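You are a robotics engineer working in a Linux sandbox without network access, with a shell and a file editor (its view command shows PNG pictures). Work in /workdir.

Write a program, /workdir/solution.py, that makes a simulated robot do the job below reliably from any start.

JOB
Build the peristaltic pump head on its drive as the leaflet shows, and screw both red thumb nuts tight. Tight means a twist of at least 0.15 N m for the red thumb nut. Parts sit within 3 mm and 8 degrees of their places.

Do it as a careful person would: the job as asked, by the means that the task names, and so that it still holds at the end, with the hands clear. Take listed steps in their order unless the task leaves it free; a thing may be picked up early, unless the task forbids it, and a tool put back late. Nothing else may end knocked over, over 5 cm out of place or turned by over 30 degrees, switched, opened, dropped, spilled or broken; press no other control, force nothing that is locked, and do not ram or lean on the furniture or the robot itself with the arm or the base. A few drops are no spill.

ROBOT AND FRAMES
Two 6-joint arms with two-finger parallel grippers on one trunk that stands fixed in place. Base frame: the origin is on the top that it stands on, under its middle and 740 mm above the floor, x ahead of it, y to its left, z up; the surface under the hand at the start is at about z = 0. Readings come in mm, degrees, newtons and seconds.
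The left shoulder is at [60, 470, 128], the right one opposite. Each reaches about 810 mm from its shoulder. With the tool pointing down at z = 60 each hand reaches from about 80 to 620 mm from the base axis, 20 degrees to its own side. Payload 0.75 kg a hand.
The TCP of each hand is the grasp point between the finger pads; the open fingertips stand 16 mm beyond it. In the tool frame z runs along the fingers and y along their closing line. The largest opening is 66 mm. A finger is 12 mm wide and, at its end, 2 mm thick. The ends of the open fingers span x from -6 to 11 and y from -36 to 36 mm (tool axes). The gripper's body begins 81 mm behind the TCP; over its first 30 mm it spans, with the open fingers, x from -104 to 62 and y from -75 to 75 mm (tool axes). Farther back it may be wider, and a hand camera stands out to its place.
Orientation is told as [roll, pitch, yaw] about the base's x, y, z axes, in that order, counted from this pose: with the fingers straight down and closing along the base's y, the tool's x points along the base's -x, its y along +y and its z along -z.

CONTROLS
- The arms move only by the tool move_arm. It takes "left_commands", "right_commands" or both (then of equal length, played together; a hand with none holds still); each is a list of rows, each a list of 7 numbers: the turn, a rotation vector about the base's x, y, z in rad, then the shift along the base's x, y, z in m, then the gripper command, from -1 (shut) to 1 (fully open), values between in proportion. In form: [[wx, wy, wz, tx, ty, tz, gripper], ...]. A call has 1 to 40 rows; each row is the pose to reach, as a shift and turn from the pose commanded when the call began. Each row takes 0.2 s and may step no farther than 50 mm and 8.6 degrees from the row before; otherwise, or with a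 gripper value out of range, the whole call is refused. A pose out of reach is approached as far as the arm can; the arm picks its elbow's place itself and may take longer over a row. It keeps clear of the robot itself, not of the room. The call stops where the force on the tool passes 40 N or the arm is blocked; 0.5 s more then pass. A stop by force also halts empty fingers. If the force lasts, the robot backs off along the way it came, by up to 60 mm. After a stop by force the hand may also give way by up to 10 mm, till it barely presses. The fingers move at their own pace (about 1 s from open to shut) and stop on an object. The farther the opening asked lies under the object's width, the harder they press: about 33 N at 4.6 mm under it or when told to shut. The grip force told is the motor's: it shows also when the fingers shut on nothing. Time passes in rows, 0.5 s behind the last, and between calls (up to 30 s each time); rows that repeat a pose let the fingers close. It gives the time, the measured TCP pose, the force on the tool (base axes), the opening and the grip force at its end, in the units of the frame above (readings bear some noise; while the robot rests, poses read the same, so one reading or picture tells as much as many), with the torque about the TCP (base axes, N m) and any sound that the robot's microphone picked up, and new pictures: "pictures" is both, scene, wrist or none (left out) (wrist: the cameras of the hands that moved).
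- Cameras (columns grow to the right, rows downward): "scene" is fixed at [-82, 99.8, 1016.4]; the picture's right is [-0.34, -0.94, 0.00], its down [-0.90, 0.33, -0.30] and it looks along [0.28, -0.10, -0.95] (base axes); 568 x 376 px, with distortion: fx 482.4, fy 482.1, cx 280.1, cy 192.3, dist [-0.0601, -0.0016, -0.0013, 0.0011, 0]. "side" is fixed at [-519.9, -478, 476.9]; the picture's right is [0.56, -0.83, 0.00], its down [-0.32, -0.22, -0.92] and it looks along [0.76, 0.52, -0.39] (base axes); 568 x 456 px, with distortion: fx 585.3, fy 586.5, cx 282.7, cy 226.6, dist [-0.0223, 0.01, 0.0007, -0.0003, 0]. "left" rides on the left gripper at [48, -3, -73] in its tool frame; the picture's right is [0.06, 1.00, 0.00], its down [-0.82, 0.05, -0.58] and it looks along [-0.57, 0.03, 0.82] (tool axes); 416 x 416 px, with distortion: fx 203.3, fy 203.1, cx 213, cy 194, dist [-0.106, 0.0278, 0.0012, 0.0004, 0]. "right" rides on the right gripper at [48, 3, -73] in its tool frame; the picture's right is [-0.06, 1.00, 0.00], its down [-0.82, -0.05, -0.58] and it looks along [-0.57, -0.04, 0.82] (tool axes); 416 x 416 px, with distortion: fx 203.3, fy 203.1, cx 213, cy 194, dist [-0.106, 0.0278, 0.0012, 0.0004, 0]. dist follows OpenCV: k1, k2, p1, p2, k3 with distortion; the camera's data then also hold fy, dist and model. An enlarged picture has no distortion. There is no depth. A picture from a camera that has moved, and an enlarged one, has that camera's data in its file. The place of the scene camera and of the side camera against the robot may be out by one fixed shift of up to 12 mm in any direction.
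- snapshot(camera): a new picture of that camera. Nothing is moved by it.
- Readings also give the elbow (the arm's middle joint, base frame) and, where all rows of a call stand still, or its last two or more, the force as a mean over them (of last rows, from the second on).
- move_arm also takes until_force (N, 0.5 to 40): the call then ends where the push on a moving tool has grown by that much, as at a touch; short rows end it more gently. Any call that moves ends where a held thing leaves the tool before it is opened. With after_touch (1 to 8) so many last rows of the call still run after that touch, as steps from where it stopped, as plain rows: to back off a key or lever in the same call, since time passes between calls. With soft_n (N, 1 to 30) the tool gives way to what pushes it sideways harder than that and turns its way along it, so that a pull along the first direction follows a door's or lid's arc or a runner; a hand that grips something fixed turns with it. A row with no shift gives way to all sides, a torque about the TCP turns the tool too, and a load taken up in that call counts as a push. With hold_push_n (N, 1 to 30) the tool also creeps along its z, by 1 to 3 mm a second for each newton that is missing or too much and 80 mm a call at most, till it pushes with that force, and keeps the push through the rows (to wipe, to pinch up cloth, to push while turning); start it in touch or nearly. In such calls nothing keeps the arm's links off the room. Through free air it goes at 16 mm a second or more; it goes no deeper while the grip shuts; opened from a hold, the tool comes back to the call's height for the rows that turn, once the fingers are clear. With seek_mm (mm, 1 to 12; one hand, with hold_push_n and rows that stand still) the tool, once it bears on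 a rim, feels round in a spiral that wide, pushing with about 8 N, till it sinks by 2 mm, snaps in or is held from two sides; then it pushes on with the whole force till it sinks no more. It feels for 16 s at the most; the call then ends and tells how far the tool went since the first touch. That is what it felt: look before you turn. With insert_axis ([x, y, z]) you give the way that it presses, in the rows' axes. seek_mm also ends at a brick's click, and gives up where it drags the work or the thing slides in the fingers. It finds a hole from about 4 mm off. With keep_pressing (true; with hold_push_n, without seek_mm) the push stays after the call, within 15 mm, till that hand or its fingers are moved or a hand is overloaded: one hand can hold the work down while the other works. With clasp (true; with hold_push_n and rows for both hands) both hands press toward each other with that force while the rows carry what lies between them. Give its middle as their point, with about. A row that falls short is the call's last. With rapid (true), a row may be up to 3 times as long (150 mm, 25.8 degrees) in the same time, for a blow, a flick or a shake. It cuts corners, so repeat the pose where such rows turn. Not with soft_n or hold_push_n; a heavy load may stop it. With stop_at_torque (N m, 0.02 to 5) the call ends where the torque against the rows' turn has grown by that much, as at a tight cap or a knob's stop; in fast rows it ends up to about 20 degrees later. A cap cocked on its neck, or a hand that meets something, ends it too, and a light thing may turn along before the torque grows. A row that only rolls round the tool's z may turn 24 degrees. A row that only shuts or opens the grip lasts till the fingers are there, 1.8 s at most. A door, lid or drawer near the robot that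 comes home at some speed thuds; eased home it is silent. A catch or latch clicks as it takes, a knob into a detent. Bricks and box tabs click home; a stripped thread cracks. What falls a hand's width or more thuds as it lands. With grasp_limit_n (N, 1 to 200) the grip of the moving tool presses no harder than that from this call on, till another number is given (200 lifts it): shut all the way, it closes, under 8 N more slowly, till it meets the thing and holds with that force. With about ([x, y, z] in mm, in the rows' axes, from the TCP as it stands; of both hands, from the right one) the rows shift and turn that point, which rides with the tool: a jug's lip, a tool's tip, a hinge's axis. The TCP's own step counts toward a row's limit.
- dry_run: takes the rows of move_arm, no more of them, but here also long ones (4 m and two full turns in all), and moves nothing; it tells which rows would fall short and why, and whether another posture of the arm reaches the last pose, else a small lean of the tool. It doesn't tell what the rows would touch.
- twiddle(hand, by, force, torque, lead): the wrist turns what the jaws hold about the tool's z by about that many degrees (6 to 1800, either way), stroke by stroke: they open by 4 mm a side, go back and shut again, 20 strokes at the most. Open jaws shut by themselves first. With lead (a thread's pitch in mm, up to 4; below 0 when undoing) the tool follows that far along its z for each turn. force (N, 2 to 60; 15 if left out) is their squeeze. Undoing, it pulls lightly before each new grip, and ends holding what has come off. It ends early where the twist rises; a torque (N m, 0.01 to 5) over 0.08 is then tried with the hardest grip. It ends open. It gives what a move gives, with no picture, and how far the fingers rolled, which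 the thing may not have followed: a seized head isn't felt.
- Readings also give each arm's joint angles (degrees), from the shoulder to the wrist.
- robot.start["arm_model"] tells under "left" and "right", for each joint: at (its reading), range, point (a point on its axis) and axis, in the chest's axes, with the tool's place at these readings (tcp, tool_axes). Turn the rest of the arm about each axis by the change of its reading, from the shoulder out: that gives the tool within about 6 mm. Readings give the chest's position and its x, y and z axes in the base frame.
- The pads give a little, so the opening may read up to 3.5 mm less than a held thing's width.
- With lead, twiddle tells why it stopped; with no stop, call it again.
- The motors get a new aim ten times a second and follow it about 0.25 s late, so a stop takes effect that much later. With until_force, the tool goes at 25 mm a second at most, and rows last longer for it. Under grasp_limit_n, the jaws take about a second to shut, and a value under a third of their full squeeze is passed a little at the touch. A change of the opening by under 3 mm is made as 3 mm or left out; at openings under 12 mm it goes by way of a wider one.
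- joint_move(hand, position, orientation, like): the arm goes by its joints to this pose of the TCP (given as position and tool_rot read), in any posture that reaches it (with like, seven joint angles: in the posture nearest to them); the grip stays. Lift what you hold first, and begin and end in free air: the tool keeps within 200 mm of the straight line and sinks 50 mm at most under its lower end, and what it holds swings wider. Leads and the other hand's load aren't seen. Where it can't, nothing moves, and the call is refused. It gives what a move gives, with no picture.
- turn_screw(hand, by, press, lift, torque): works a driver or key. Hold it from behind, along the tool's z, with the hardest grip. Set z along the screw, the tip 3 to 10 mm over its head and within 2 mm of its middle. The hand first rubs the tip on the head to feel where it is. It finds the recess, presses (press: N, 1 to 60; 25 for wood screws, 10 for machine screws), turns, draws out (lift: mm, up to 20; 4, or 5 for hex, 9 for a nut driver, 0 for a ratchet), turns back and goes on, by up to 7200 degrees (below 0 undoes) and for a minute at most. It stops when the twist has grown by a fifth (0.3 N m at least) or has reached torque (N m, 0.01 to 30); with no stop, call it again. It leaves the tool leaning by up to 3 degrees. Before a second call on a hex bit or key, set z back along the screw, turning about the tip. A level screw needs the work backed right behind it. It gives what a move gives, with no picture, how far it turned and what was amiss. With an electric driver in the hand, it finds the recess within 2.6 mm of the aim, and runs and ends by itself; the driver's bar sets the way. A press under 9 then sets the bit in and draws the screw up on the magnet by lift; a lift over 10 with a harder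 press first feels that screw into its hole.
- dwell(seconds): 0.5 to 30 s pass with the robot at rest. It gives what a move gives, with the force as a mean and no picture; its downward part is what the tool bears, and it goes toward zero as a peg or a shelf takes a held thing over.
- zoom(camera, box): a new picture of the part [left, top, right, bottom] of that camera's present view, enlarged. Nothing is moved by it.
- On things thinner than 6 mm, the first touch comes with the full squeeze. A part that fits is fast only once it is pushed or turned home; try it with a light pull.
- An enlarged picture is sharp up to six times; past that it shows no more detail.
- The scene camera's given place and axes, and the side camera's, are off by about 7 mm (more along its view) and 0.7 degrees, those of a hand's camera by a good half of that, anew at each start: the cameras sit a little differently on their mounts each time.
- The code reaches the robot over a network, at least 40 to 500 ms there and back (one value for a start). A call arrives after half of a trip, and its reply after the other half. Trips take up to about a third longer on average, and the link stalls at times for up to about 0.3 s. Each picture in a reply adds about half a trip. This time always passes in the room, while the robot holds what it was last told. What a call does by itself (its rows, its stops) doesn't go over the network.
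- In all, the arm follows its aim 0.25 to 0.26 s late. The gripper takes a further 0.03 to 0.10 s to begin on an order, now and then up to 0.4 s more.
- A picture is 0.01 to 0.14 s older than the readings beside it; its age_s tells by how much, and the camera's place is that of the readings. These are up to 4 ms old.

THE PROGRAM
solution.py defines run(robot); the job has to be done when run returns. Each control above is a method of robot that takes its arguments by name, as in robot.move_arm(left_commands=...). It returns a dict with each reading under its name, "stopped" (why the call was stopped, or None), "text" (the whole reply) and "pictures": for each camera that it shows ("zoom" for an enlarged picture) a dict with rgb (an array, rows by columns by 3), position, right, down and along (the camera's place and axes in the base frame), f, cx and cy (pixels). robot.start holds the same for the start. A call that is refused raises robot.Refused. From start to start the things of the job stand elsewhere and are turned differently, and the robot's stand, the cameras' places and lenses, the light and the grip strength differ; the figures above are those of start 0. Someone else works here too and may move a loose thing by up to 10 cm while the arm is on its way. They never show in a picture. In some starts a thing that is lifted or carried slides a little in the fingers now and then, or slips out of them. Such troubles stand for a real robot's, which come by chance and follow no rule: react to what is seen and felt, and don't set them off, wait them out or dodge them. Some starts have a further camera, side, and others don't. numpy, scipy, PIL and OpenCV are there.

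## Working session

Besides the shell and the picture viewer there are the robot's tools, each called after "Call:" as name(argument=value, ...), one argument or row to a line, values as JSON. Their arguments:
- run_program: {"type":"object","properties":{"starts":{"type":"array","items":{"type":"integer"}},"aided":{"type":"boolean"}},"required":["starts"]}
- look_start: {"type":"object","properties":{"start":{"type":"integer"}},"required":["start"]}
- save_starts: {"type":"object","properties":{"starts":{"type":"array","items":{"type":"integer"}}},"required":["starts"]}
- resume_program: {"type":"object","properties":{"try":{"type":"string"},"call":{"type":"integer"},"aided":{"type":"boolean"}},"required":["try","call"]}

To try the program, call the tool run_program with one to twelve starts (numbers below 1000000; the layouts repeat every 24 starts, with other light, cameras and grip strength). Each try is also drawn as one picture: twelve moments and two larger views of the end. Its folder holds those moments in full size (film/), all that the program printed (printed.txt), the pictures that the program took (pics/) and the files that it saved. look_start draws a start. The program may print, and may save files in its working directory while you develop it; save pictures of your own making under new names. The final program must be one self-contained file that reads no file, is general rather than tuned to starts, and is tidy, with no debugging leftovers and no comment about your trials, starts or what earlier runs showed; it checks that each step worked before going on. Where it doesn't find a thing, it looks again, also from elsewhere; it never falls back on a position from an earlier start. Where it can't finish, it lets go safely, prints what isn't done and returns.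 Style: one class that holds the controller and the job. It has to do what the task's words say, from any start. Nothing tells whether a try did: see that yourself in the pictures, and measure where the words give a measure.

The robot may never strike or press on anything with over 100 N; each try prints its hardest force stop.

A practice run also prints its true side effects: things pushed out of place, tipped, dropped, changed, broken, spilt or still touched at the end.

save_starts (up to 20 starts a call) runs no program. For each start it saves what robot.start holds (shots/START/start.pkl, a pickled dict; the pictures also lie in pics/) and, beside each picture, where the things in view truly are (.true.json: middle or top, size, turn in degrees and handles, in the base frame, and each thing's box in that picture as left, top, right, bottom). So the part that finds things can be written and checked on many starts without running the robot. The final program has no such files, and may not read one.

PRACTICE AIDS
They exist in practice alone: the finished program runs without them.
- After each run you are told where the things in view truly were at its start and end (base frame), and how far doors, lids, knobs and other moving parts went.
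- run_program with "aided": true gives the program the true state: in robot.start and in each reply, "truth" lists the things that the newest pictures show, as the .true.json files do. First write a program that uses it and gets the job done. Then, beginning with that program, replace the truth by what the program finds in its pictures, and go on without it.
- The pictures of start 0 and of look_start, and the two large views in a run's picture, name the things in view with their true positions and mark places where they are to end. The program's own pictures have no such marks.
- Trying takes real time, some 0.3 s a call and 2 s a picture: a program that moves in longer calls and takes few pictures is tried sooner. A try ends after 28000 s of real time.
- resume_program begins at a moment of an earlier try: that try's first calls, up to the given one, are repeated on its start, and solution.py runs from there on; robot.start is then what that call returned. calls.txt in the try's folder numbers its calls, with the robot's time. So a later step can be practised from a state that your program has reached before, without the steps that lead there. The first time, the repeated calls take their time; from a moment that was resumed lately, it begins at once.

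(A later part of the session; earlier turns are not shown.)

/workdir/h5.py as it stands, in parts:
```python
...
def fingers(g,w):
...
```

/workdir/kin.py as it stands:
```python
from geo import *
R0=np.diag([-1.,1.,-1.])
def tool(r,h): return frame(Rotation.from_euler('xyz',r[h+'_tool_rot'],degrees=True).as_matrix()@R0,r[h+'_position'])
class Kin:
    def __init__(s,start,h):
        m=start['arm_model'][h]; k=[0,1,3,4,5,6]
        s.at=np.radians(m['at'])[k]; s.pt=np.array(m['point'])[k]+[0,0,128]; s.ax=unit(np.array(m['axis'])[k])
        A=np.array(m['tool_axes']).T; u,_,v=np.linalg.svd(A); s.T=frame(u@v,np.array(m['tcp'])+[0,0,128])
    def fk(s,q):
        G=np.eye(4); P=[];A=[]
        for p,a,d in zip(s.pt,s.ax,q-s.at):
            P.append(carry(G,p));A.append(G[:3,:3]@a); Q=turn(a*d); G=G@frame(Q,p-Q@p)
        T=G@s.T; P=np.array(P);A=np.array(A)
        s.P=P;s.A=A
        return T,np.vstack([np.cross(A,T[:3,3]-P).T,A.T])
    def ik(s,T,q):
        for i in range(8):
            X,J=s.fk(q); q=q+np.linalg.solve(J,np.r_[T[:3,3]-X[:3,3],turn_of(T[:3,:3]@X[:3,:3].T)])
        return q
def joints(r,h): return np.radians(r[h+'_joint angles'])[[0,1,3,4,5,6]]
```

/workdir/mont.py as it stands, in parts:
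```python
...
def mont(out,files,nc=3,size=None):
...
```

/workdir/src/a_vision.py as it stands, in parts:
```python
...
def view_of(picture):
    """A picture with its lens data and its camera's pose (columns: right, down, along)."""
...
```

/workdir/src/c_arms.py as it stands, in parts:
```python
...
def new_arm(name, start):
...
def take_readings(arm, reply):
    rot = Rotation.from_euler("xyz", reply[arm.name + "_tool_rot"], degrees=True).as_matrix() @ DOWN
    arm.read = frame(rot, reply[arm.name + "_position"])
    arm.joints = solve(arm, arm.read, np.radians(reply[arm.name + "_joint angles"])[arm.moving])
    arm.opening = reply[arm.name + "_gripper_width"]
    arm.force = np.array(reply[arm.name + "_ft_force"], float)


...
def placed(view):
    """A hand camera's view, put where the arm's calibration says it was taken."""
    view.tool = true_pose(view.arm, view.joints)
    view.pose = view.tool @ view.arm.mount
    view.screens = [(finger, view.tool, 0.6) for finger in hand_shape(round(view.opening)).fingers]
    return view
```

```bash
cd /workdir && cat src/b_parts.py src/c_arms.py src/m_control.py && cat lib.py devtail.py exp.py lay.py
```

```text
# ---------------------------------------------------------------- the parts (mm)

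DECK = 66.0                      # height of the drive's top
COLLAR, SHAFT_TOP, STUD_TOP = DECK + 3.2, DECK + 49.7, DECK + 36.2
STUD, DOWELS = (0.0, 64.0), ((42.0, -26.0), (-42.0, -26.0))
PINS = ((21.0, 0.0), (0.0, 21.0), (-21.0, 0.0), (0.0, -21.0))
ROTOR_DISC, ROTOR_HUB, ROTOR_PIN = 6.0, 25.7, 32.0


def add_disc(shape, radius, height, chamfer, tint):
    profile = [(0, 0), (radius - chamfer, 0), (radius, chamfer), (radius, height - chamfer),
               (radius - chamfer, height), (0, height)]
    add_turned(shape, (0, 0), profile, tint, creases=(3,))


def rotor_shape():
    shape = new_shape()
    add_disc(shape, 29.0, ROTOR_DISC, 0.5, BLUE)
    add_turned(shape, (0, 0), [(0, ROTOR_DISC), (10.5, ROTOR_DISC), (10.5, ROTOR_HUB), (0, ROTOR_HUB)],
               ANY, creases=(2,), bare=(1,))
    shape.walls.pop()
    for quarter, pin in enumerate(PINS):
        add_pin(shape, pin, 2.5, ROTOR_DISC, ROTOR_PIN, 1.0)
        side = about_z(90 * quarter)
        add_line(shape, side @ [5.3, -4.5, ROTOR_HUB], side @ [5.3, 4.5, ROTOR_HUB], UP, -side[:, 0], ANY, True, 1.0)
    return finished(shape)


def plate_shape():
    shape = new_shape()
    add_disc(shape, 29.0, 8.0, 0.47, BLUE)
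    for pin in PINS:
        add_bore(shape, pin, 2.92, 0.95, 8.0)
    add_bore(shape, (0, 0), 3.42, 0.95, 8.0)
    return finished(shape)


def roller_shape():
    shape = new_shape()
    add_disc(shape, 8.0, 19.0, 0.6, LIGHT)
    add_bore(shape, (0, 0), 2.73, 1.03, 19.0)
    return finished(shape)


def nut_shape():
    shape = new_shape()
    add_turned(shape, (0, 0), [(0, 0), (7.0, 0), (7.0, 4.5), (10.0, 4.5), (10.0, 14.0), (0, 14.0)], RED, bare=(2,))
    add_bore(shape, (0, 0), 3.35, 0.4, 14.0)
    return finished(shape)


def cassette_shape():
    shape = new_shape()
    outer, inner, height, foot = 49.0, 35.0, 26.0, -35.9
    for level, face, profile in ((height, UP, [(outer, 0), (outer, height), (0, height)]),
                                 (0.0, -UP, [(0, 0), (outer, 0), (outer, height)])):
        on_top = level > 0
        add_line(shape, (-9, 76, level), (9, 76, level), face, (0, 1, 0), DARK, on_top)
        for side, span in ((1, (0, 74)), (-1, (106, 180))):
            add_ring(shape, (0, 0), *profile, DARK, on_top, span)
            add_line(shape, (side * outer, foot, level), (side * outer, 0, level), face, (side, 0, 0), DARK, on_top)
            add_line(shape, (side * 12, 49, level), (side * 12, 72, level), face, (side, 0, 0), DARK, on_top)
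            add_line(shape, (side * 48, foot, level), (side * 37, foot, level), face, (0, -1, 0), DARK, on_top)
    add_ring(shape, (0, 0), (outer, height), (inner, height), (inner, 0), ANY, True, (0, 180))
    for side, dowel in zip((1, -1), DOWELS):
        add_line(shape, (side * inner, -30, height), (side * inner, 0, height), UP, (-side, 0, 0), ANY, True)
        add_line(shape, (side * outer, foot, 1), (side * outer, foot, 25), (0, -1, 0), (side, 0, 0), DARK)
        add_bore(shape, dowel, 2.91, 1.0, height)
        shape.solids += [solid("box", 0, height, (*sorted((side * inner, side * outer)), foot, 0)),
                         solid("box", 12, 23, (*sorted((side * 28.5, side * inner)), foot - 14, 0))]
    add_bore(shape, STUD, 3.35, 1.0, height)
    shape.solids += [solid("arc", 0, height, (inner, outer)), solid("arc", 12, 20, (28.5, inner)),
                     solid("box", 0, height, (-12, 12, 40, 76))]
    return finished(shape)


def drive_shape():
    """The drive, with its origin on the table under the shaft and its y toward the stud."""
    shape = new_shape()
    for side in (1, -1):
        add_line(shape, (side * 66.1, -52, DECK), (side * 66.1, 80, DECK), UP, (side, 0, 0), ANY, True, 3.0)
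        edge = 14 + side * 72.1
        add_line(shape, (-60, edge, DECK), (60, edge, DECK), UP, (0, side, 0), ANY, True, 3.0)
    add_turned(shape, (0, 0), [(0, DECK), (10.7, DECK), (10.7, COLLAR - 0.3), (10.4, COLLAR), (0, COLLAR)], BRASS)
    square, taper = DECK + 23.3, DECK + 26.2
    for quarter in range(4):
        side = about_z(90 * quarter)
        slope = side @ unit([2.9, 0, 1.8])
        add_line(shape, side @ [4.95, 4.95, COLLAR + 1], side @ [4.95, 4.95, square - 1], side[:, 0], side[:, 1], ANY, True)
        add_line(shape, side @ [4.95, -4, square], side @ [4.95, 4, square], side[:, 0], slope, ANY, True)
        add_line(shape, side @ [4.95, -4, COLLAR], side @ [4.95, 4, COLLAR], side[:, 0], UP, ANY, True)
    shape.solids += [solid("box", 0, DECK - 4, (-70, 70, -62, 90)), solid("box", DECK - 4, DECK, (-66, 66, -58, 86)),
                     solid("box", COLLAR, square, (-4.95, 4.95, -4.95, 4.95)),
                     solid("box", square, taper, (-3.2, 3.2, -3.2, 3.2))]
    add_pin(shape, (0, 0), 2.93, taper, SHAFT_TOP, 1.0)
    add_pin(shape, STUD, 2.93, DECK, STUD_TOP, 1.0)
    for dowel in DOWELS:
        add_pin(shape, dowel, 2.35, DECK, DECK + 14, 0.8)
    return finished(shape)


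SHAPES = {"rotor": rotor_shape(), "plate": plate_shape(), "roller": roller_shape(), "nut": nut_shape(),
          "cassette": cassette_shape(), "drive": drive_shape()}




# ---------------------------------------------------------------- the arms

FINGERTIP, PAD, FULL_OPENING = 16.0, 3.9, 66.0       # tool z of the tips, tool x of their middle
DOWN = np.diag([-1.0, 1.0, -1.0])
# How far an arm may differ from its readings: six joints, its foot's shift and its foot's tilt.
ARM_SPREAD = np.concatenate([np.radians([1.5, 0.7, 0.7, 3.5, 2.5, 3.0]), [6.0, 4.0, 1.5], np.radians([0.35, 0.35])])


def new_arm(name, start):
    model = start["arm_model"][name]
    chest = frame(np.array(start["chest axes"], float).T, start["chest position"])
    moving = [i for i, (low, high) in enumerate(model["range"]) if high > low]
    points = carry(chest, np.array(model["point"])[moving])
    tool = chest @ frame(Rotation.from_matrix(np.array(model["tool_axes"]).T).as_matrix(), model["tcp"])
    shoulder, elbow, wrist = points[1], points[2], points[4]
    arm = SimpleNamespace(
        name=name, side=np.sign(shoulder[1]), moving=moving, rest=np.radians(model["at"])[moving], points=points,
        axes=unit(np.array(model["axis"])[moving] @ chest[:3, :3].T), tool=tool, shoulder=shoulder,
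        upper=np.linalg.norm(elbow - shoulder), fore=np.linalg.norm(wrist - elbow),
        hand=np.linalg.norm(tool[:3, 3] - wrist), errors=np.zeros(len(ARM_SPREAD)), asked=FULL_OPENING, load=None)
    take_readings(arm, start)
    arm.mount = inverse(arm.read) @ view_of(start["pictures"][name]).pose
    arm.lens = view_of(start["pictures"][name])
    return arm


def take_readings(arm, reply):
    rot = Rotation.from_euler("xyz", reply[arm.name + "_tool_rot"], degrees=True).as_matrix() @ DOWN
    arm.read = frame(rot, reply[arm.name + "_position"])
    arm.joints = solve(arm, arm.read, np.radians(reply[arm.name + "_joint angles"])[arm.moving])
    arm.opening = reply[arm.name + "_gripper_width"]
    arm.force = np.array(reply[arm.name + "_ft_force"], float)


def forward(arm, joints):
    """The tool's pose at these joint angles, and how it moves with each of them."""
    chain, points, axes = np.eye(4), [], []
    for point, axis, angle in zip(arm.points, arm.axes, joints - arm.rest):
        points.append(chain[:3, :3] @ point + chain[:3, 3])
        axes.append(chain[:3, :3] @ axis)
        rot = turn(axis * angle)
        chain = chain @ frame(rot, point - rot @ point)
    pose = chain @ arm.tool
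    return pose, np.vstack([np.cross(axes, pose[:3, 3] - np.array(points)).T, np.transpose(axes)])


def solve(arm, pose, joints):
    """The joint angles near the given ones that put the tool at a pose."""
    lengths = np.array([1, 1, 1, 200, 200, 200.0])
    for _ in range(12):
        now, slope = forward(arm, joints)
        miss, slope = gap(now, pose) * lengths, slope * lengths[:, None]
        if np.abs(miss).max() < 0.01:
            break
        joints = joints + np.clip(np.linalg.solve(slope.T @ slope + 25 * np.eye(6), slope.T @ miss), -0.3, 0.3)
    return joints


def foot_error(arm, errors):
    rot = turn([errors[9], errors[10], 0.0])
    return frame(rot, arm.shoulder - rot @ arm.shoulder + errors[6:9])


def true_pose(arm, joints=None, errors=None):
    """Where the tool really is at these joint readings."""
    joints = arm.joints if joints is None else joints
    errors = arm.errors if errors is None else errors
    return foot_error(arm, errors) @ forward(arm, joints + errors[:6])[0]


def as_read(arm, poses):
    """What the readings will say along a path of true poses."""
    joints, readings = arm.joints + arm.errors[:6], []
    for pose in poses:
        joints = solve(arm, inverse(foot_error(arm, arm.errors)) @ pose, joints)
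        readings.append(forward(arm, joints - arm.errors[:6])[0])
    return readings


def posture(arm, pose):
    """How the arm stands, elbow up, with its tool at a pose (mm and degrees)."""
    shoulder = arm.shoulder + arm.errors[6:9]
    wrist = pose[:3, 3] - arm.hand * pose[:3, 2]
    reach = wrist - shoulder
    span, heading = np.linalg.norm(reach), np.arctan2(reach[1], reach[0])
    across = np.array([-np.sin(heading), np.cos(heading), 0.0])
    raised = np.arccos(np.clip((arm.upper ** 2 + span ** 2 - arm.fore ** 2) / (2 * arm.upper * span), -1, 1))
    elbow = shoulder + turn(-raised * across) @ reach * arm.upper / span
    forearm = unit(wrist - elbow)
    hinge = unit(cross(forearm, pose[:3, 2]))
    return SimpleNamespace(
        shoulder=shoulder, elbow=elbow, wrist=wrist, span=span, heading=np.degrees(heading),
        bend=np.degrees(np.arccos(np.clip(forearm @ pose[:3, 2], -1, 1))),
        twist=np.degrees(np.arccos(np.clip(hinge @ across, -1, 1))),
        roll=np.degrees(np.arctan2(hinge @ pose[:3, 0], hinge @ pose[:3, 1])))


def strain(arm, pose):
    """How awkward a pose is for an arm: 0 is easy, and infinite is out of its reach."""
    stand = posture(arm, pose)
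    spare = arm.upper + arm.fore - stand.span
    if spare < 12 or stand.span < 130 or not 15 < stand.bend < 119 or stand.twist > 75 or abs(stand.roll) > 158:
        return np.inf
    return (max(0.0, 45 - spare) / 12) ** 2 + (max(0.0, abs(stand.roll) - 100) / 40) ** 2 + (stand.twist / 45) ** 2


def tool_pose(position, yaw, swing=(0.0, 0.0, 0.0)):
    return frame(turn(swing) @ about_z(yaw) @ DOWN, position)


def glide(arm, start, goal, pace=30.0):
    """Poses along a straight line; the hand turns whichever way its wrist allows."""
    ends = []
    for pose in (start, goal):
        swing, stand = swing_between(-UP, pose[:3, 2]), posture(arm, pose)
        yaw = yaw_of(turn(-swing) @ pose[:3, :3] @ DOWN)
        heading = wrap(stand.heading + 90 * arm.side) - 90 * arm.side
        ends.append(np.concatenate([pose[:3, 3], swing, [heading + stand.roll + wrap(yaw - heading - stand.roll)]]))
    change = ends[1] - ends[0]
    count = max(np.linalg.norm(change[:3]) / pace, (np.degrees(np.linalg.norm(change[3:6])) + abs(change[6])) / 7)
    count = max(1, int(np.ceil(count)))
    return [tool_pose(at[:3], at[6], at[3:6]) for at in (ends[0] + change * (i + 1) / count for i in range(count))]


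def finger_shape(opening):
    """The outline of the two fingers as the hand's camera sees it, in the tool's frame."""
    shape, sight = new_shape(), np.array([-4.0, 0.0, 9.0])
    for side in (1, -1):
        near, far, root, outer, flank = ((x, side * (opening / 2 + y), z) for x, y, z in (
            (8.8, -0.05, 16), (-1.0, -0.15, 15.8), (-21.2, 5.55, -40), (8.8, 1.75, 16), (11.6, 7.85, 2)))
        for start, end, out, pitch in ((near, far, (0, -side, 0), 1.0), (far, root, (0, -side, 0), 2.0),
                                       (outer, flank, (1, 0, 0), 1.0)):
            step = unit(np.subtract(end, start))
            add_line(shape, start + step, end - step, out + sight, out - sight, DARK, pitch=pitch)
    return shape


def finger_solids(opening, side):
    """One finger, from its root to its tip, in the tool's frame."""
    levels = [(-81, -30, 30, 5, 30), (-45, -25, 30, 5, 28), (-14, -12, 15, 1, 15), (4, -6, 11.3, 0, 7),
              (FINGERTIP, -4, 9, 0, 2)]
    sizes = [(x0, x1, *sorted((side * (opening / 2 + y0), side * (opening / 2 + y1)))) for _, x0, x1, y0, y1 in levels]
    return [solid("box", levels[i][0], levels[i + 1][0], sizes[i], sizes[i + 1]) for i in range(len(levels) - 1)]


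HAND_BODY = skin([solid("box", -115, -81, (-32, 32, -75, 75)), solid("box", -100, -70, (32, 62, -17, 17)),
                  solid("box", -165, -103, (-104, -32, -27, 27)), solid("box", -215, -115, (-35, 35, -35, 35))], 14.0)


@lru_cache(maxsize=None)
def hand_shape(opening):
    """The fingers as screens, and the hand's skin with the room that each of its points needs."""
    fingers = [finger_solids(opening, side) for side in (1, -1)]
    points = np.vstack([skin(finger[2:], 3.5) for finger in fingers] + [skin(finger[:2], 10.0) for finger in fingers]
                       + [HAND_BODY])
    return SimpleNamespace(fingers=[body(*finger) for finger in fingers], skin=points,
                           room=np.interp(-points[:, 2], [-5, 20, 80], [0.0, 1.0, 5.0]))


def placed(view):
    """A hand camera's view, put where the arm's calibration says it was taken."""
    view.tool = true_pose(view.arm, view.joints)
    view.pose = view.tool @ view.arm.mount
    view.screens = [(finger, view.tool, 0.6) for finger in hand_shape(round(view.opening)).fingers]
    return view


# ---------------------------------------------------------------- the controller and the job

class PumpBuilder:
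    def __init__(self, robot):
        self.robot = robot
        self.arms = [new_arm(name, robot.start) for name in ("right", "left")]

    # -------- moving

    def heard(self, reply):
        for arm in self.arms:
            take_readings(arm, reply)
        return reply

    def move(self, arm, path, opening=None, hold=0, **options):
        """Take the tool through true poses; the last of them is held for some rows more."""
        if opening is not None:
            arm.asked = opening
        grip = float(np.clip(2 * arm.asked / FULL_OPENING - 1, -1, 1))
        readings = as_read(arm, path)
        readings += [readings[-1]] * hold
        origin = arm.read
        for first in range(0, len(readings), 24):
            stretch = readings[first:first + 24]
            steps = [gap(origin, pose) for pose in stretch]
            rows = [[*step[3:].tolist(), *(step[:3] / 1000).tolist(), grip] for step in steps]
            reply = self.heard(self.robot.move_arm(**{arm.name + "_commands": rows}, **options))
            origin = stretch[-1]
            if reply["stopped"]:
                break
        return reply

    def slide(self, arm, goal, pace=30.0, **options):
        return self.move(arm, glide(arm, true_pose(arm), goal, pace), **options)

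    # -------- looking

    def seen_by(self, arm, picture):
        view = view_of(picture)
        view.arm, view.joints, view.opening = arm, arm.joints, arm.opening
        return placed(view)

    def look(self, arm):
        return self.seen_by(arm, self.robot.snapshot(camera=arm.name)["pictures"][arm.name])

    def zoom(self, arm, point, radius):
        """An enlarged picture of what lies within a radius of a point."""
        lens, size = arm.lens, arm.lens.rgb.shape[0]
        lens.pose = true_pose(arm) @ arm.mount
        ring = project(lens, point + radius * np.vstack([lens.pose[:3, :2].T, -lens.pose[:3, :2].T]))
        half = float(np.clip(np.ptp(ring, axis=0).max() / 2, size / 12, size / 2))
        x, y = np.clip((ring.min(0) + ring.max(0)) / 2, half, size - half).tolist()
        reply = self.robot.zoom(camera=arm.name, box=[x - half, y - half, x + half, y + half])
        return self.seen_by(arm, reply["pictures"]["zoom"])
import glob,pickle,time,sys
for _f in sorted(glob.glob('/workdir/src/*.py')): exec(compile(open(_f).read(),_f,'exec'))
from mont import mont
np.set_printoptions(precision=2,suppress=True,linewidth=200)
def draw(view,fit,k=2,base=None):
    im=cv2.resize(view.rgb[...,::-1],None,fx=k,fy=k,interpolation=cv2.INTER_CUBIC) if base is None else base
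    for m in fit.matches:
        if m.view is not view: continue
        u=project(view,carry(fit.pose,m.points)); ms=misses(m,fit.pose)
        for p,e,w in zip(u,ms,m.weight):
            c=(0,255,0) if abs(e)<1.3 and w>0.25 else (0,0,255)
            cv2.circle(im,(int(round((p[0]+.5)*k*4-2)),int(round((p[1]+.5)*k*4-2))),4,c,-1,cv2.LINE_AA,2)
    return im


import pickle, time
class Logged:
    def __init__(s, robot):
        s._r = robot; s.start = robot.start; s.Refused = robot.Refused; s.log = [dict(call='start', r=robot.start)]
    def __getattr__(s, name):
        f = getattr(s._r, name)
        def g(**k):
            try: r = f(**k)
            except s.Refused as e:
                s.log.append(dict(call=name, k=k, refused=str(e))); raise
            s.log.append(dict(call=name, k=k, r=r)); return r
        return g
    def note(s, tag, **k): s.log.append(dict(call='note', tag=tag, **k))
    def save(s): pickle.dump(s.log, open('log.pkl', 'wb'))


def run(robot):
    R = Logged(robot); B = PumpBuilder(R)
    try:
        for arm in B.arms:
            R.note('fingers', hand=arm.name); B.zoom(arm, carry(true_pose(arm), [0, 0, 8]), 50)
        for arm in B.arms:
            p = true_pose(arm); p[2, 3] = max(p[2, 3], 310); B.slide(arm, p)
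            B.slide(arm, tool_pose([200, 360 * arm.side, 300], -45 * arm.side))
        R.note('scene'); R.snapshot(camera='scene')
        for arm in B.arms:
            for x, y in ((130, 280), (170, 70)):
                B.slide(arm, tool_pose([x, y * arm.side, 300], -90 * arm.side), hold=2)
                R.note('survey', hand=arm.name); B.look(arm)
                for box in ([0, 0, 220, 220], [196, 0, 416, 220]): R.zoom(camera=arm.name, box=box)
            B.slide(arm, tool_pose([200, 360 * arm.side, 300], -45 * arm.side))
    finally:
        R.save()
import json,glob,numpy as np,cv2,pickle
from mont import mont
def layout(s):
    T={}
    for f in glob.glob(f'/workdir/shots/{s}/pics/*.true.json'):
        d=json.load(open(f)); d=d if isinstance(d,list) else d.get('things',d)
        for t in d: T[(t['name'],tuple(t['centre']))]=t
    return list(T.values())
if __name__=='__main__':
    print(layout(0)[0])
    ims=[]
    for s in range(24):
        im=np.full((400,400,3),255,np.uint8); k=0.36
        f=lambda p:(int(200-p[1]*k),int(250-p[0]*k)) if s!=2 else (int(200-p[1]*k),int(180-p[0]*k))
        cv2.circle(im,f((0,0)),int(55*k),(0,0,0),1)
        cam=pickle.load(open(f'shots/{s}/start.pkl','rb'))['pictures']['scene']['position']
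        cv2.line(im,f((0,0)),f(cam[:2]*300/cam[2]),(0,0,0),2)
        for sg in (1,-1): cv2.circle(im,f((60,470*sg)),int(570*k),(200,200,200),1); cv2.circle(im,f((60,470*sg)),int(100*k),(0,0,0),1)
        n={}
        for t in layout(s):
            n[t['name']]=n.get(t['name'],0)+1
            c=np.array(t['centre'][:2]); a=np.radians(t['yaw']); R=np.array([[np.cos(a),-np.sin(a)],[np.sin(a),np.cos(a)]]); z=np.array(t['size'][:2])/2
            col={'rotor':(255,0,0),'rotor plate':(255,160,0),'roller':(0,160,0),'red thumb nut':(0,0,255),'tube cassette':(0,0,0)}.get(t['name'],(128,128,128))
            if t['name'] in('rotor','rotor plate','roller','red thumb nut'): cv2.circle(im,f(c),int(z[0]*k)+1,col,-1)
            else:
                cv2.polylines(im,[np.array([f(c+R@(z*q)) for q in ((1,1),(1,-1),(-1,-1),(-1,1))])],True,col,1,cv2.LINE_AA)
                cv2.line(im,f(c),f(c+R@[0,z[1]]),col,1)
        cv2.putText(im,f"{s} r{n.get('roller',0)} n{n.get('red thumb nut',0)} all{sum(n.values())}",(3,14),0,.5,(0,0,0)); cv2.rectangle(im,(0,0),(399,399),(0,0,0))
        ims.append(im[:320])
    mont('/tmp/m.png',ims,5)
    for s in range(24):
        print(s,[(t['centre'],t['yaw'],t['size']) for t in layout(s) if 'leaflet' in t['name']])
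```

```bash
cd /workdir && cat h5.py && cat mont.py && python3 lay.py | head -3 && ls runs && cat runs/007_start0/calls.txt | head -40
```

```text
from kin import *
from scipy.sparse import lil_matrix
NOM={'left':frame(np.array([[0.0597,-0.8166,-0.5741],[0.9982,0.0488,0.0344],[0,-0.5752,0.818]]),[47.72,-2.8,-73.68]),
     'right':frame(np.array([[-0.0598,-0.8167,-0.574],[0.9982,-0.049,-0.0344],[0,-0.575,0.8182]]),[47.75,2.85,-73.02])}
for h in NOM: NOM[h][:3,:3]=Rotation.from_matrix(NOM[h][:3,:3]).as_matrix()
def local(pic,w,h):
    v=view_of(pic); v.pose=NOM[h].copy(); v.w=w; v.h=h; return v
def fingers(g,w):
    sh=new_shape()
    for s in (1,-1):
        P=lambda x,y,z:(x,s*(w/2+y),z)
        def ln(a,b,out,n,t0=0.08,t1=1.0):
            a=np.array(a);b=np.array(b); t=np.linspace(t0,t1,n)[:,None]
            add_edge(sh,a+t*(b-a),unit(b-a),out,out,DARK,True)
        ln(P(g['xa'],g['ya'],16),P(g['xb'],g['yb'],g['zb']),(0,-s,0),12,.12,.88)
        ln(P(g['xb'],g['yb'],g['zb']),P(g['xc'],g['yc'],-40),(0,-s,0),30,.03)
        ln(P(g['xa'],g['yd'],16),P(g['xe'],g['ye'],-14),(1,0,0),24,.04)
    return sh
def match(g,v,pose,reach):
    t=np.vstack(fingers(g,v.w).edges); P=t[:,:3]
    u=project(v,carry(pose,P)); ok=in_picture(v,u,6); P=P[ok];t=t[ok];u=u[ok]
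    tan=unit(project(v,carry(pose,P+.1*t[:,3:6]))-u); n=np.c_[tan[:,1],-tan[:,0]]
    n*=np.sign(((project(v,carry(pose,P+.1*t[:,6:9]))-u)*n).sum(1))[:,None]
    off,st=find_edges(v,u,n,np.full(len(u),DARK),reach)
    return SimpleNamespace(view=v,index=np.flatnonzero(ok),points=P,normals=n,spots=u+off[:,None]*n,weight=np.clip((st-.05)/.15,0,1),reach=reach)
g=dict(xa=4.,ya=.5,xb=-5.5,yb=.3,zb=16.,xc=-24.,yc=7.,yd=1.8,xe=16.,ye=10.)
G=[]
for run in ('006_start6','006_start1','006_start12','006_start45'):
    L=pickle.load(open(f'runs/{run}/log.pkl','rb'))
    for h in ('left','right'):
        F=[e for e in L if e['tag']=='finger' and e['hand']==h][:3]; W=[e for e in L if e['tag']=='fwide' and e['hand']==h][:3]
        G.append([local(e['r']['pictures']['zoom'],e['at'][h+'_gripper_width'],h) for e in F]+[local(e['r']['pictures'][h],e['r'][h+'_gripper_width'],h) for e in W])
def coarse(g,vs):
    v=vs[-3] if len(vs)>1 else vs[0]
    t=np.vstack(fingers(g,v.w).edges); P=t[:,:3]; t=t[P[:,2]>-5];P=t[:,:3]
    im=np.log(cv2.GaussianBlur(v.rgb.astype(np.float32).mean(2),(0,0),1.5)+15)
    S=np.stack(np.meshgrid(*[np.arange(-10,10.1,1)]*3),-1).reshape(-1,1,3)
    f=lambda Q:cv2.remap(im,*project(v,Q+S).astype(np.float32).transpose(2,0,1),cv2.INTER_LINEAR)
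    sc=np.minimum(f(P+1.5*t[:,6:9])-f(P-1.5*t[:,6:9]),.6).mean(1)
    return frame(None,S[sc.argmax(),0])
def solve(G,g,poses,free,reaches):
    for reach in reaches:
        M=[[match(g,v,p,int(max(2,reach*v.focal[0]/400))) for v in vs] for vs,p in zip(G,poses)]
        def res(x):
            gg=dict(g);gg.update(zip(free,x)); out=[]
            for i,ms in enumerate(M):
                d=x[len(free)+6*i:len(free)+6*i+6]; p=nudged(poses[i],d*[1,1,1,.01,.01,.01])
                for m in ms:
                    P=np.vstack(fingers(gg,m.view.w).edges)[m.index,:3]
                    out.append(((project(m.view,carry(p,P))-m.spots)*m.normals).sum(1)*np.sqrt(m.weight))
                c=inverse(p)@NOM[ms[0].view.h]
                out.append((c[:3,3]-NOM[ms[0].view.h][:3,3])/8); out.append(np.degrees(turn_of(p[:3,:3]))/0.8)
            return np.concatenate(out)
        r=least_squares(res,np.r_[[g[k] for k in free],np.zeros(6*len(G))],loss='soft_l1',f_scale=.5,max_nfev=8); x=r.x
        g=dict(g);g.update(zip(free,x)); poses=[nudged(p,x[len(free)+6*i:len(free)+6*i+6]*[1,1,1,.01,.01,.01]) for i,p in enumerate(poses)]
        if free: print({k:round(float(g[k]),2) for k in free},np.median(np.abs(r.fun)),np.std(r.fun))
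    return g,poses,M
if __name__=='__main__':
    poses=[coarse(g,vs) for vs in G]; print([p[:3,3] for p in poses])
    g,poses,M=solve(G,g,poses,list(g),[25,12,5,3])
    for p,vs in zip(poses,G): print(vs[0].h,(inverse(p)@NOM[vs[0].h])[:3,3]-NOM[vs[0].h][:3,3],np.degrees(turn_of(p[:3,:3])))
    ims=[]
    for i in (1,2):
        for k in (0,3):
            m=M[i][k]; m.points=np.vstack(fingers(g,m.view.w).edges)[m.index,:3]; ims.append(draw(m.view,SimpleNamespace(matches=[m],pose=poses[i])))
    mont('/tmp/m.png',ims,2)
    pickle.dump((g,poses),open('fing.pkl','wb'))
    C=[]
    for s in range(40):
        st=pickle.load(open(f'shots/{s}/start.pkl','rb'))
        for h in NOM:
            vs=[local(st['pictures'][h],st[h+'_gripper_width'],h)]
            _,p,_=solve([vs],g,[coarse(g,vs)],[],[8,4,3]); p=p[0]
            C.append(np.r_[(inverse(p)@NOM[h])[:3,3]-NOM[h][:3,3],np.degrees(turn_of(p[:3,:3]))])
    C=np.array(C); print(C.mean(0),np.median(C,0),C.std(0),np.abs(C).max(0)); print(C[0::2].mean(0),C[1::2].mean(0)); print(C[[0,1,48,49]])
import sys,cv2,numpy as np
def mont(out,files,nc=3,size=None):
    ims=[cv2.imread(f) if isinstance(f,str) else f for f in files]
    if size: ims=[cv2.resize(i,size,interpolation=cv2.INTER_AREA) for i in ims]
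    h=max(i.shape[0] for i in ims); w=max(i.shape[1] for i in ims)
    nr=(len(ims)+nc-1)//nc
    M=np.zeros((nr*h,nc*w,3),np.uint8)
    for k,i in enumerate(ims):
        M[(k//nc)*h:(k//nc)*h+i.shape[0],(k%nc)*w:(k%nc)*w+i.shape[1]]=i
        if isinstance(files[k],str): cv2.putText(M,files[k].split('/')[-1][:-4],((k%nc)*w+3,(k//nc)*h+14),0,0.45,(0,255,255),1)
    cv2.imwrite(out,M)
if __name__=='__main__':
    mont(sys.argv[1],sys.argv[3:],int(sys.argv[2]))
{'name': 'pump drive', 'centre': [170.0, 34.0, 58.0], 'size': [140.0, 152.0, 116.0], 'yaw': 133.0, 'tilt': 0, 'foot_top_z': [0.0, 116.0], 'box': [134, -28, 230, 22]}
0 [([491.0, 84.0, 133.0], -96.0, [420.0, 193.0, 265.0])]
1 [([505.0, 72.0, 133.0], -90.0, [420.0, 193.0, 265.0])]
002_start0
004_start0
004_start24
004_start48
005_start0
005_start24
006_start1
006_start12
006_start45
006_start6
007_start0
007_start10
007_start11
007_start13
007_start18
007_start2
007_start22
007_start23
007_start3
007_start4
007_start7
007_start8
1 0.2 s zoom
2 0.9 s zoom
3 2.2 s move_arm
4 4.7 s move_arm
5 6.3 s move_arm
6 9.3 s move_arm
7 9.7 s snapshot
8 12.7 s move_arm
9 13.2 s snapshot
10 14.0 s zoom
11 14.6 s zoom
12 17.7 s move_arm
13 18.1 s snapshot
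14 18.9 s zoom
15 19.5 s zoom
16 22.6 s move_arm
17 25.4 s move_arm
18 25.9 s snapshot
19 26.6 s zoom
20 27.2 s zoom
21 30.4 s move_arm
22 30.9 s snapshot
23 31.6 s zoom
24 32.2 s zoom
25 35.4 s move_arm
```

View /workdir/start0/pics/000_scene.png

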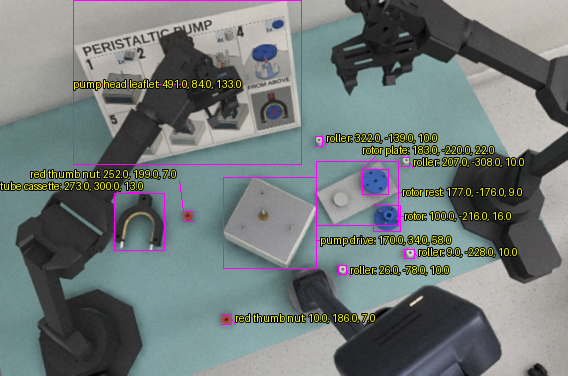

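```bash
cd /workdir && export OMP_NUM_THREADS=1 && cat > sv.py <<'EOF'
from lib import *
from lay import layout
STARTS=(0,2,3,4,7,8,10,11,13,18,22,23)
def load(s):
    L=pickle.load(open(f'/workdir/runs/007_start{s}/log.pkl','rb'))
    st=L[0]['r']; arms={n:new_arm(n,st) for n in ('right','left')}
    out=SimpleNamespace(arms=arms,fingers={},survey=[],start=st); tag=None
    for e in L[1:]:
        if e['call']=='note': tag=e; continue
        r=e['r']
        if e['call']=='move_arm':
            for a in arms.values(): take_readings(a,r)
            continue
        pic=list(r['pictures'].values())[0]
        if tag['tag']=='scene': out.scene=view_of(pic); continue
        a=arms[tag['hand']]; v=view_of(pic); v.arm,v.joints,v.opening=a,a.joints,a.opening; placed(v)
        if tag['tag']=='fingers': out.fingers[a.name]=v
        elif e['call']=='snapshot': out.survey.append([v])
        else: out.survey[-1].append(v)
    return out
EOF
cat > k1.py <<'EOF'
from sv import *
ims=[]
for s in (3,8,13,22):
    D=load(s)
    for vs in D.survey: ims.append(vs[0].rgb[...,::-1])
mont('/tmp/m.png',ims,4)
EOF
python3 k1.py
```

```text
(no output)
```

View /tmp/m.png

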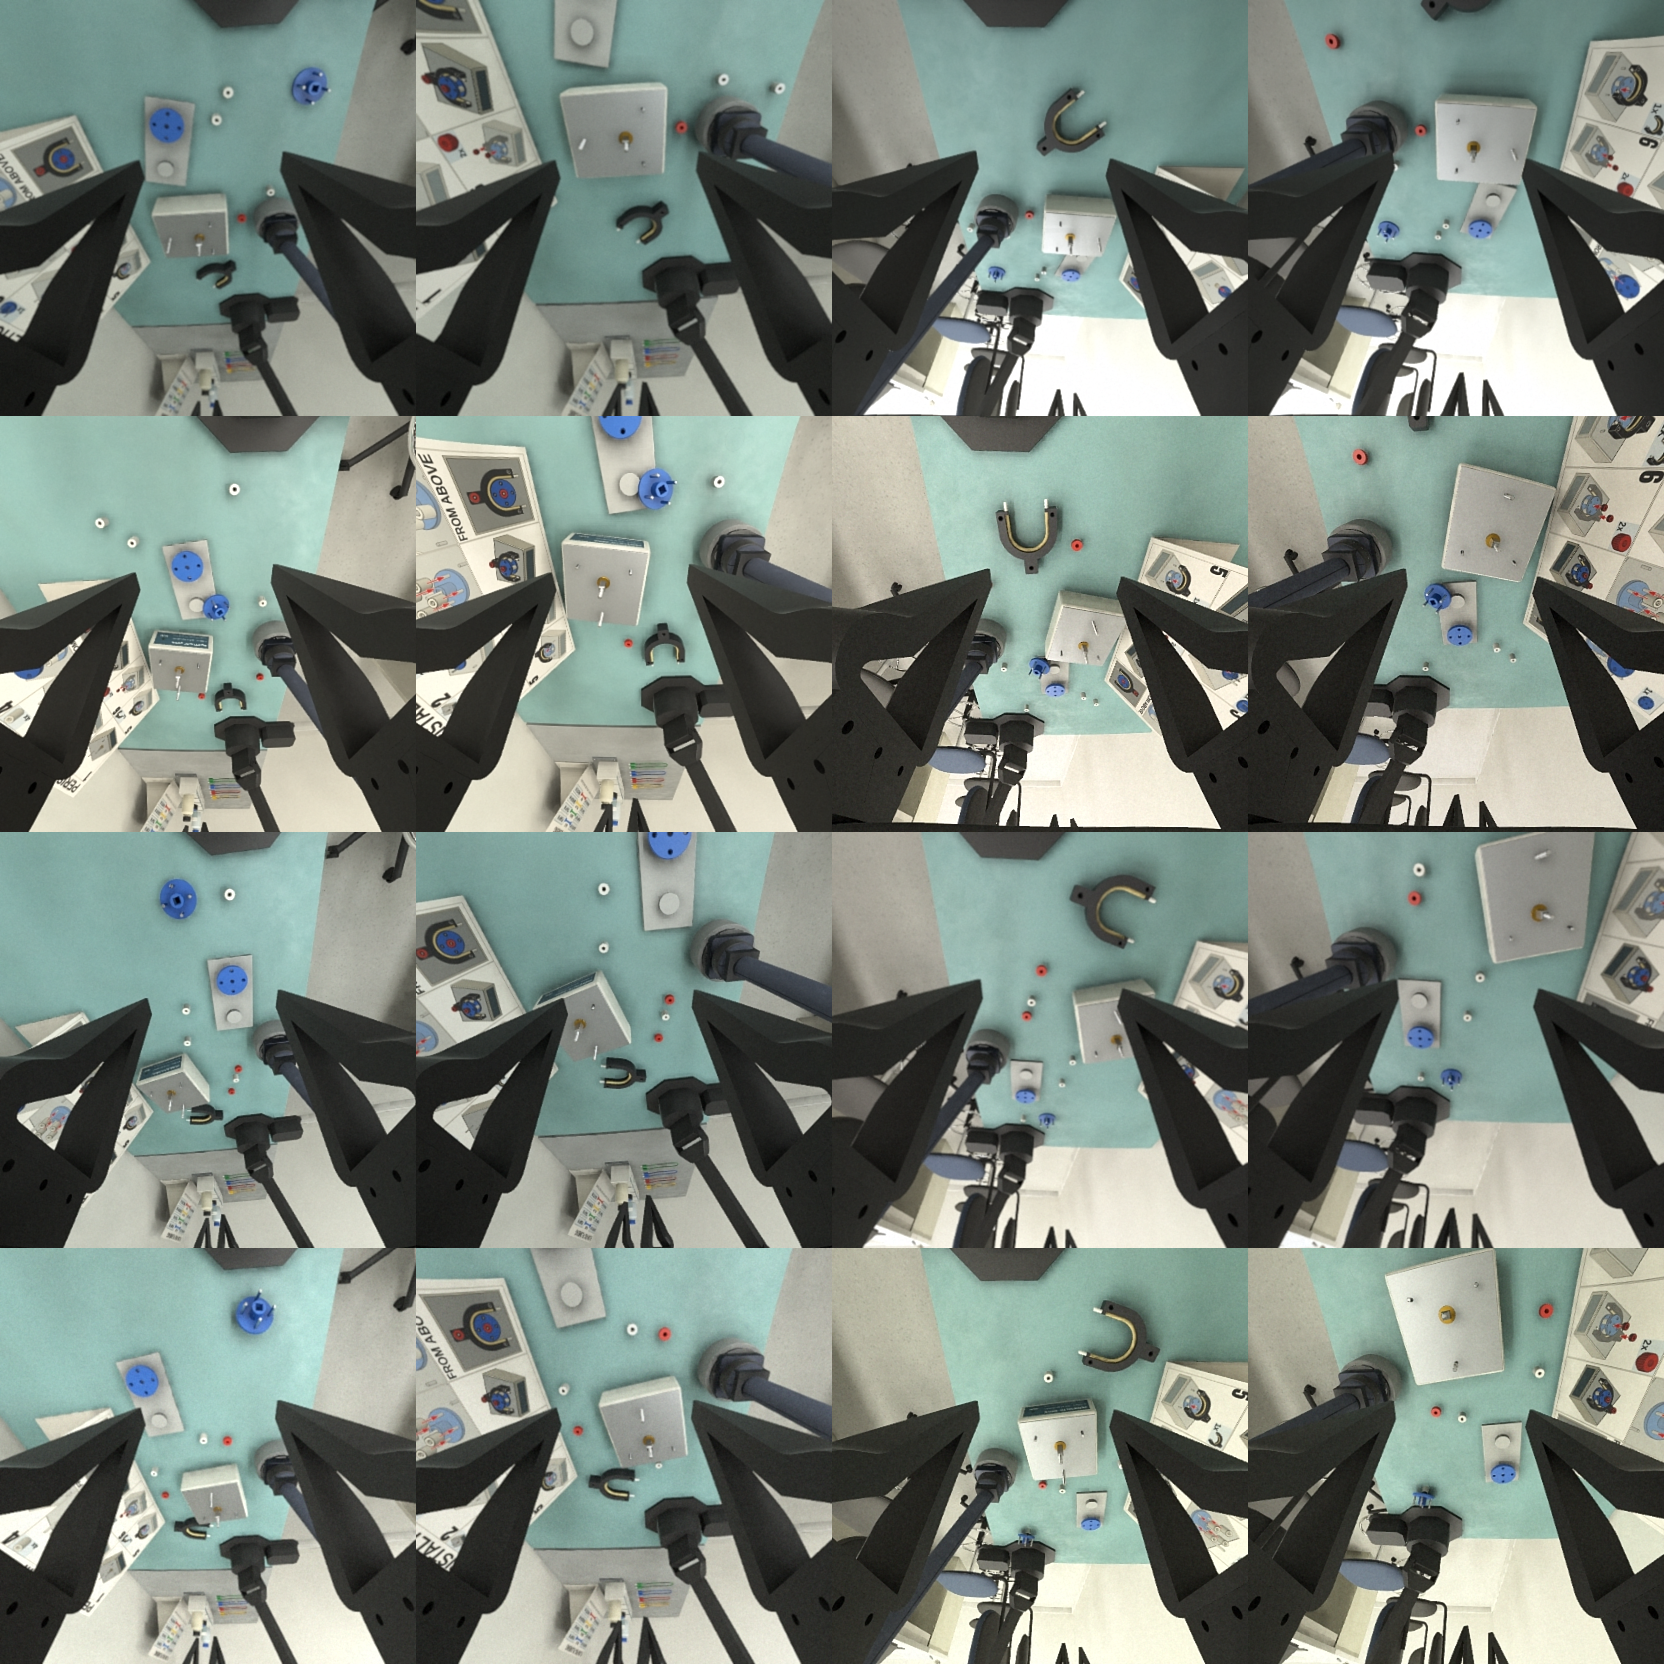

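```bash
cd /workdir && export OMP_NUM_THREADS=1 && cat > k2.py <<'EOF'
from sv import *
def chroma(v):
    l=np.log(cv2.GaussianBlur(v.rgb.astype(np.float32),(0,0),0.7)+6)
    return np.dstack([l[...,0]-l[...,1],l[...,2]-l[...,1],l[...,1]])
ims=[]
for s in STARTS:
    D=load(s)
    o=[]
    for vs in D.survey:
        c=chroma(vs[0]); t=(c[...,0]<-.15)&(abs(c[...,1])<.25)&(c[...,2]>4)
        o.append(np.median(c[t],0))
        c2=chroma(vs[1]); t=(c2[...,0]<-.15)&(abs(c2[...,1])<.25)&(c2[...,2]>4)
    print(s,*o,np.median(c2[t],0))
    H=np.zeros((300,300,3),np.uint8)
    for vs,m in zip(D.survey,o):
      for v in vs[1:]:
        c=chroma(v)-m; k=c[...,2]>-1.2
        H[np.clip((150-c[k][:,1]*100).astype(int),0,299),np.clip((100+c[k][:,0]*100).astype(int),0,299)]=v.rgb[k][:,::-1]
    H[::50,::4]=255;H[::4,::50]=255
    ims.append(H)
mont('/tmp/m.png',ims,4)
EOF
python3 k2.py
```

```text
0 [-0.25  0.02  5.18] [-0.25  0.02  5.05] [-0.25  0.03  5.2 ] [-0.25  0.02  5.22] [-0.24  0.03  5.18]
2 [-0.22 -0.04  5.31] [-0.21 -0.04  5.31] [-0.18 -0.07  5.25] [-0.18 -0.07  5.3 ] [-0.2  -0.07  5.05]
3 [-0.25 -0.04  5.03] [-0.24 -0.04  5.03] [-0.22 -0.04  5.05] [-0.21 -0.04  5.03] [-0.21 -0.03  5.05]
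4 [-0.2  -0.07  5.26] [-0.2  -0.07  5.21] [-0.21 -0.03  5.28] [-0.21 -0.03  5.26] [-0.22 -0.02  5.14]
7 [-0.2  -0.07  5.34] [-0.2  -0.07  5.37] [-0.2  -0.06  5.32] [-0.19 -0.06  5.4 ] [-0.19 -0.06  5.24]
8 [-0.2  -0.07  5.28] [-0.2  -0.07  5.28] [-0.19 -0.07  5.26] [-0.18 -0.07  5.17] [-0.18 -0.07  5.05]
10 [-0.2  -0.05  5.09] [-0.19 -0.05  5.26] [-0.19 -0.06  5.08] [-0.18 -0.06  4.99] [-0.18 -0.06  4.95]
11 [-0.19 -0.09  5.39] [-0.19 -0.09  5.4 ] [-0.19 -0.09  5.32] [-0.18 -0.08  5.27] [-0.17 -0.08  5.21]
13 [-0.24 -0.04  5.19] [-0.24 -0.04  5.1 ] [-0.2  -0.05  5.17] [-0.19 -0.05  5.1 ] [-0.2  -0.05  5.05]
18 [-0.23 -0.02  5.21] [-0.23 -0.02  5.25] [-0.2  -0.04  5.18] [-0.2  -0.03  5.18] [-0.2  -0.03  5.02]
22 [-0.22 -0.04  5.29] [-0.22 -0.04  5.19] [-0.21 -0.09  5.22] [-0.2  -0.09  5.24] [-0.2  -0.09  5.22]
23 [-0.22  0.01  5.23] [-0.22  0.01  5.29] [-0.2  -0.01  5.42] [-0.2  -0.01  5.33] [-0.19 -0.01  5.26]
```

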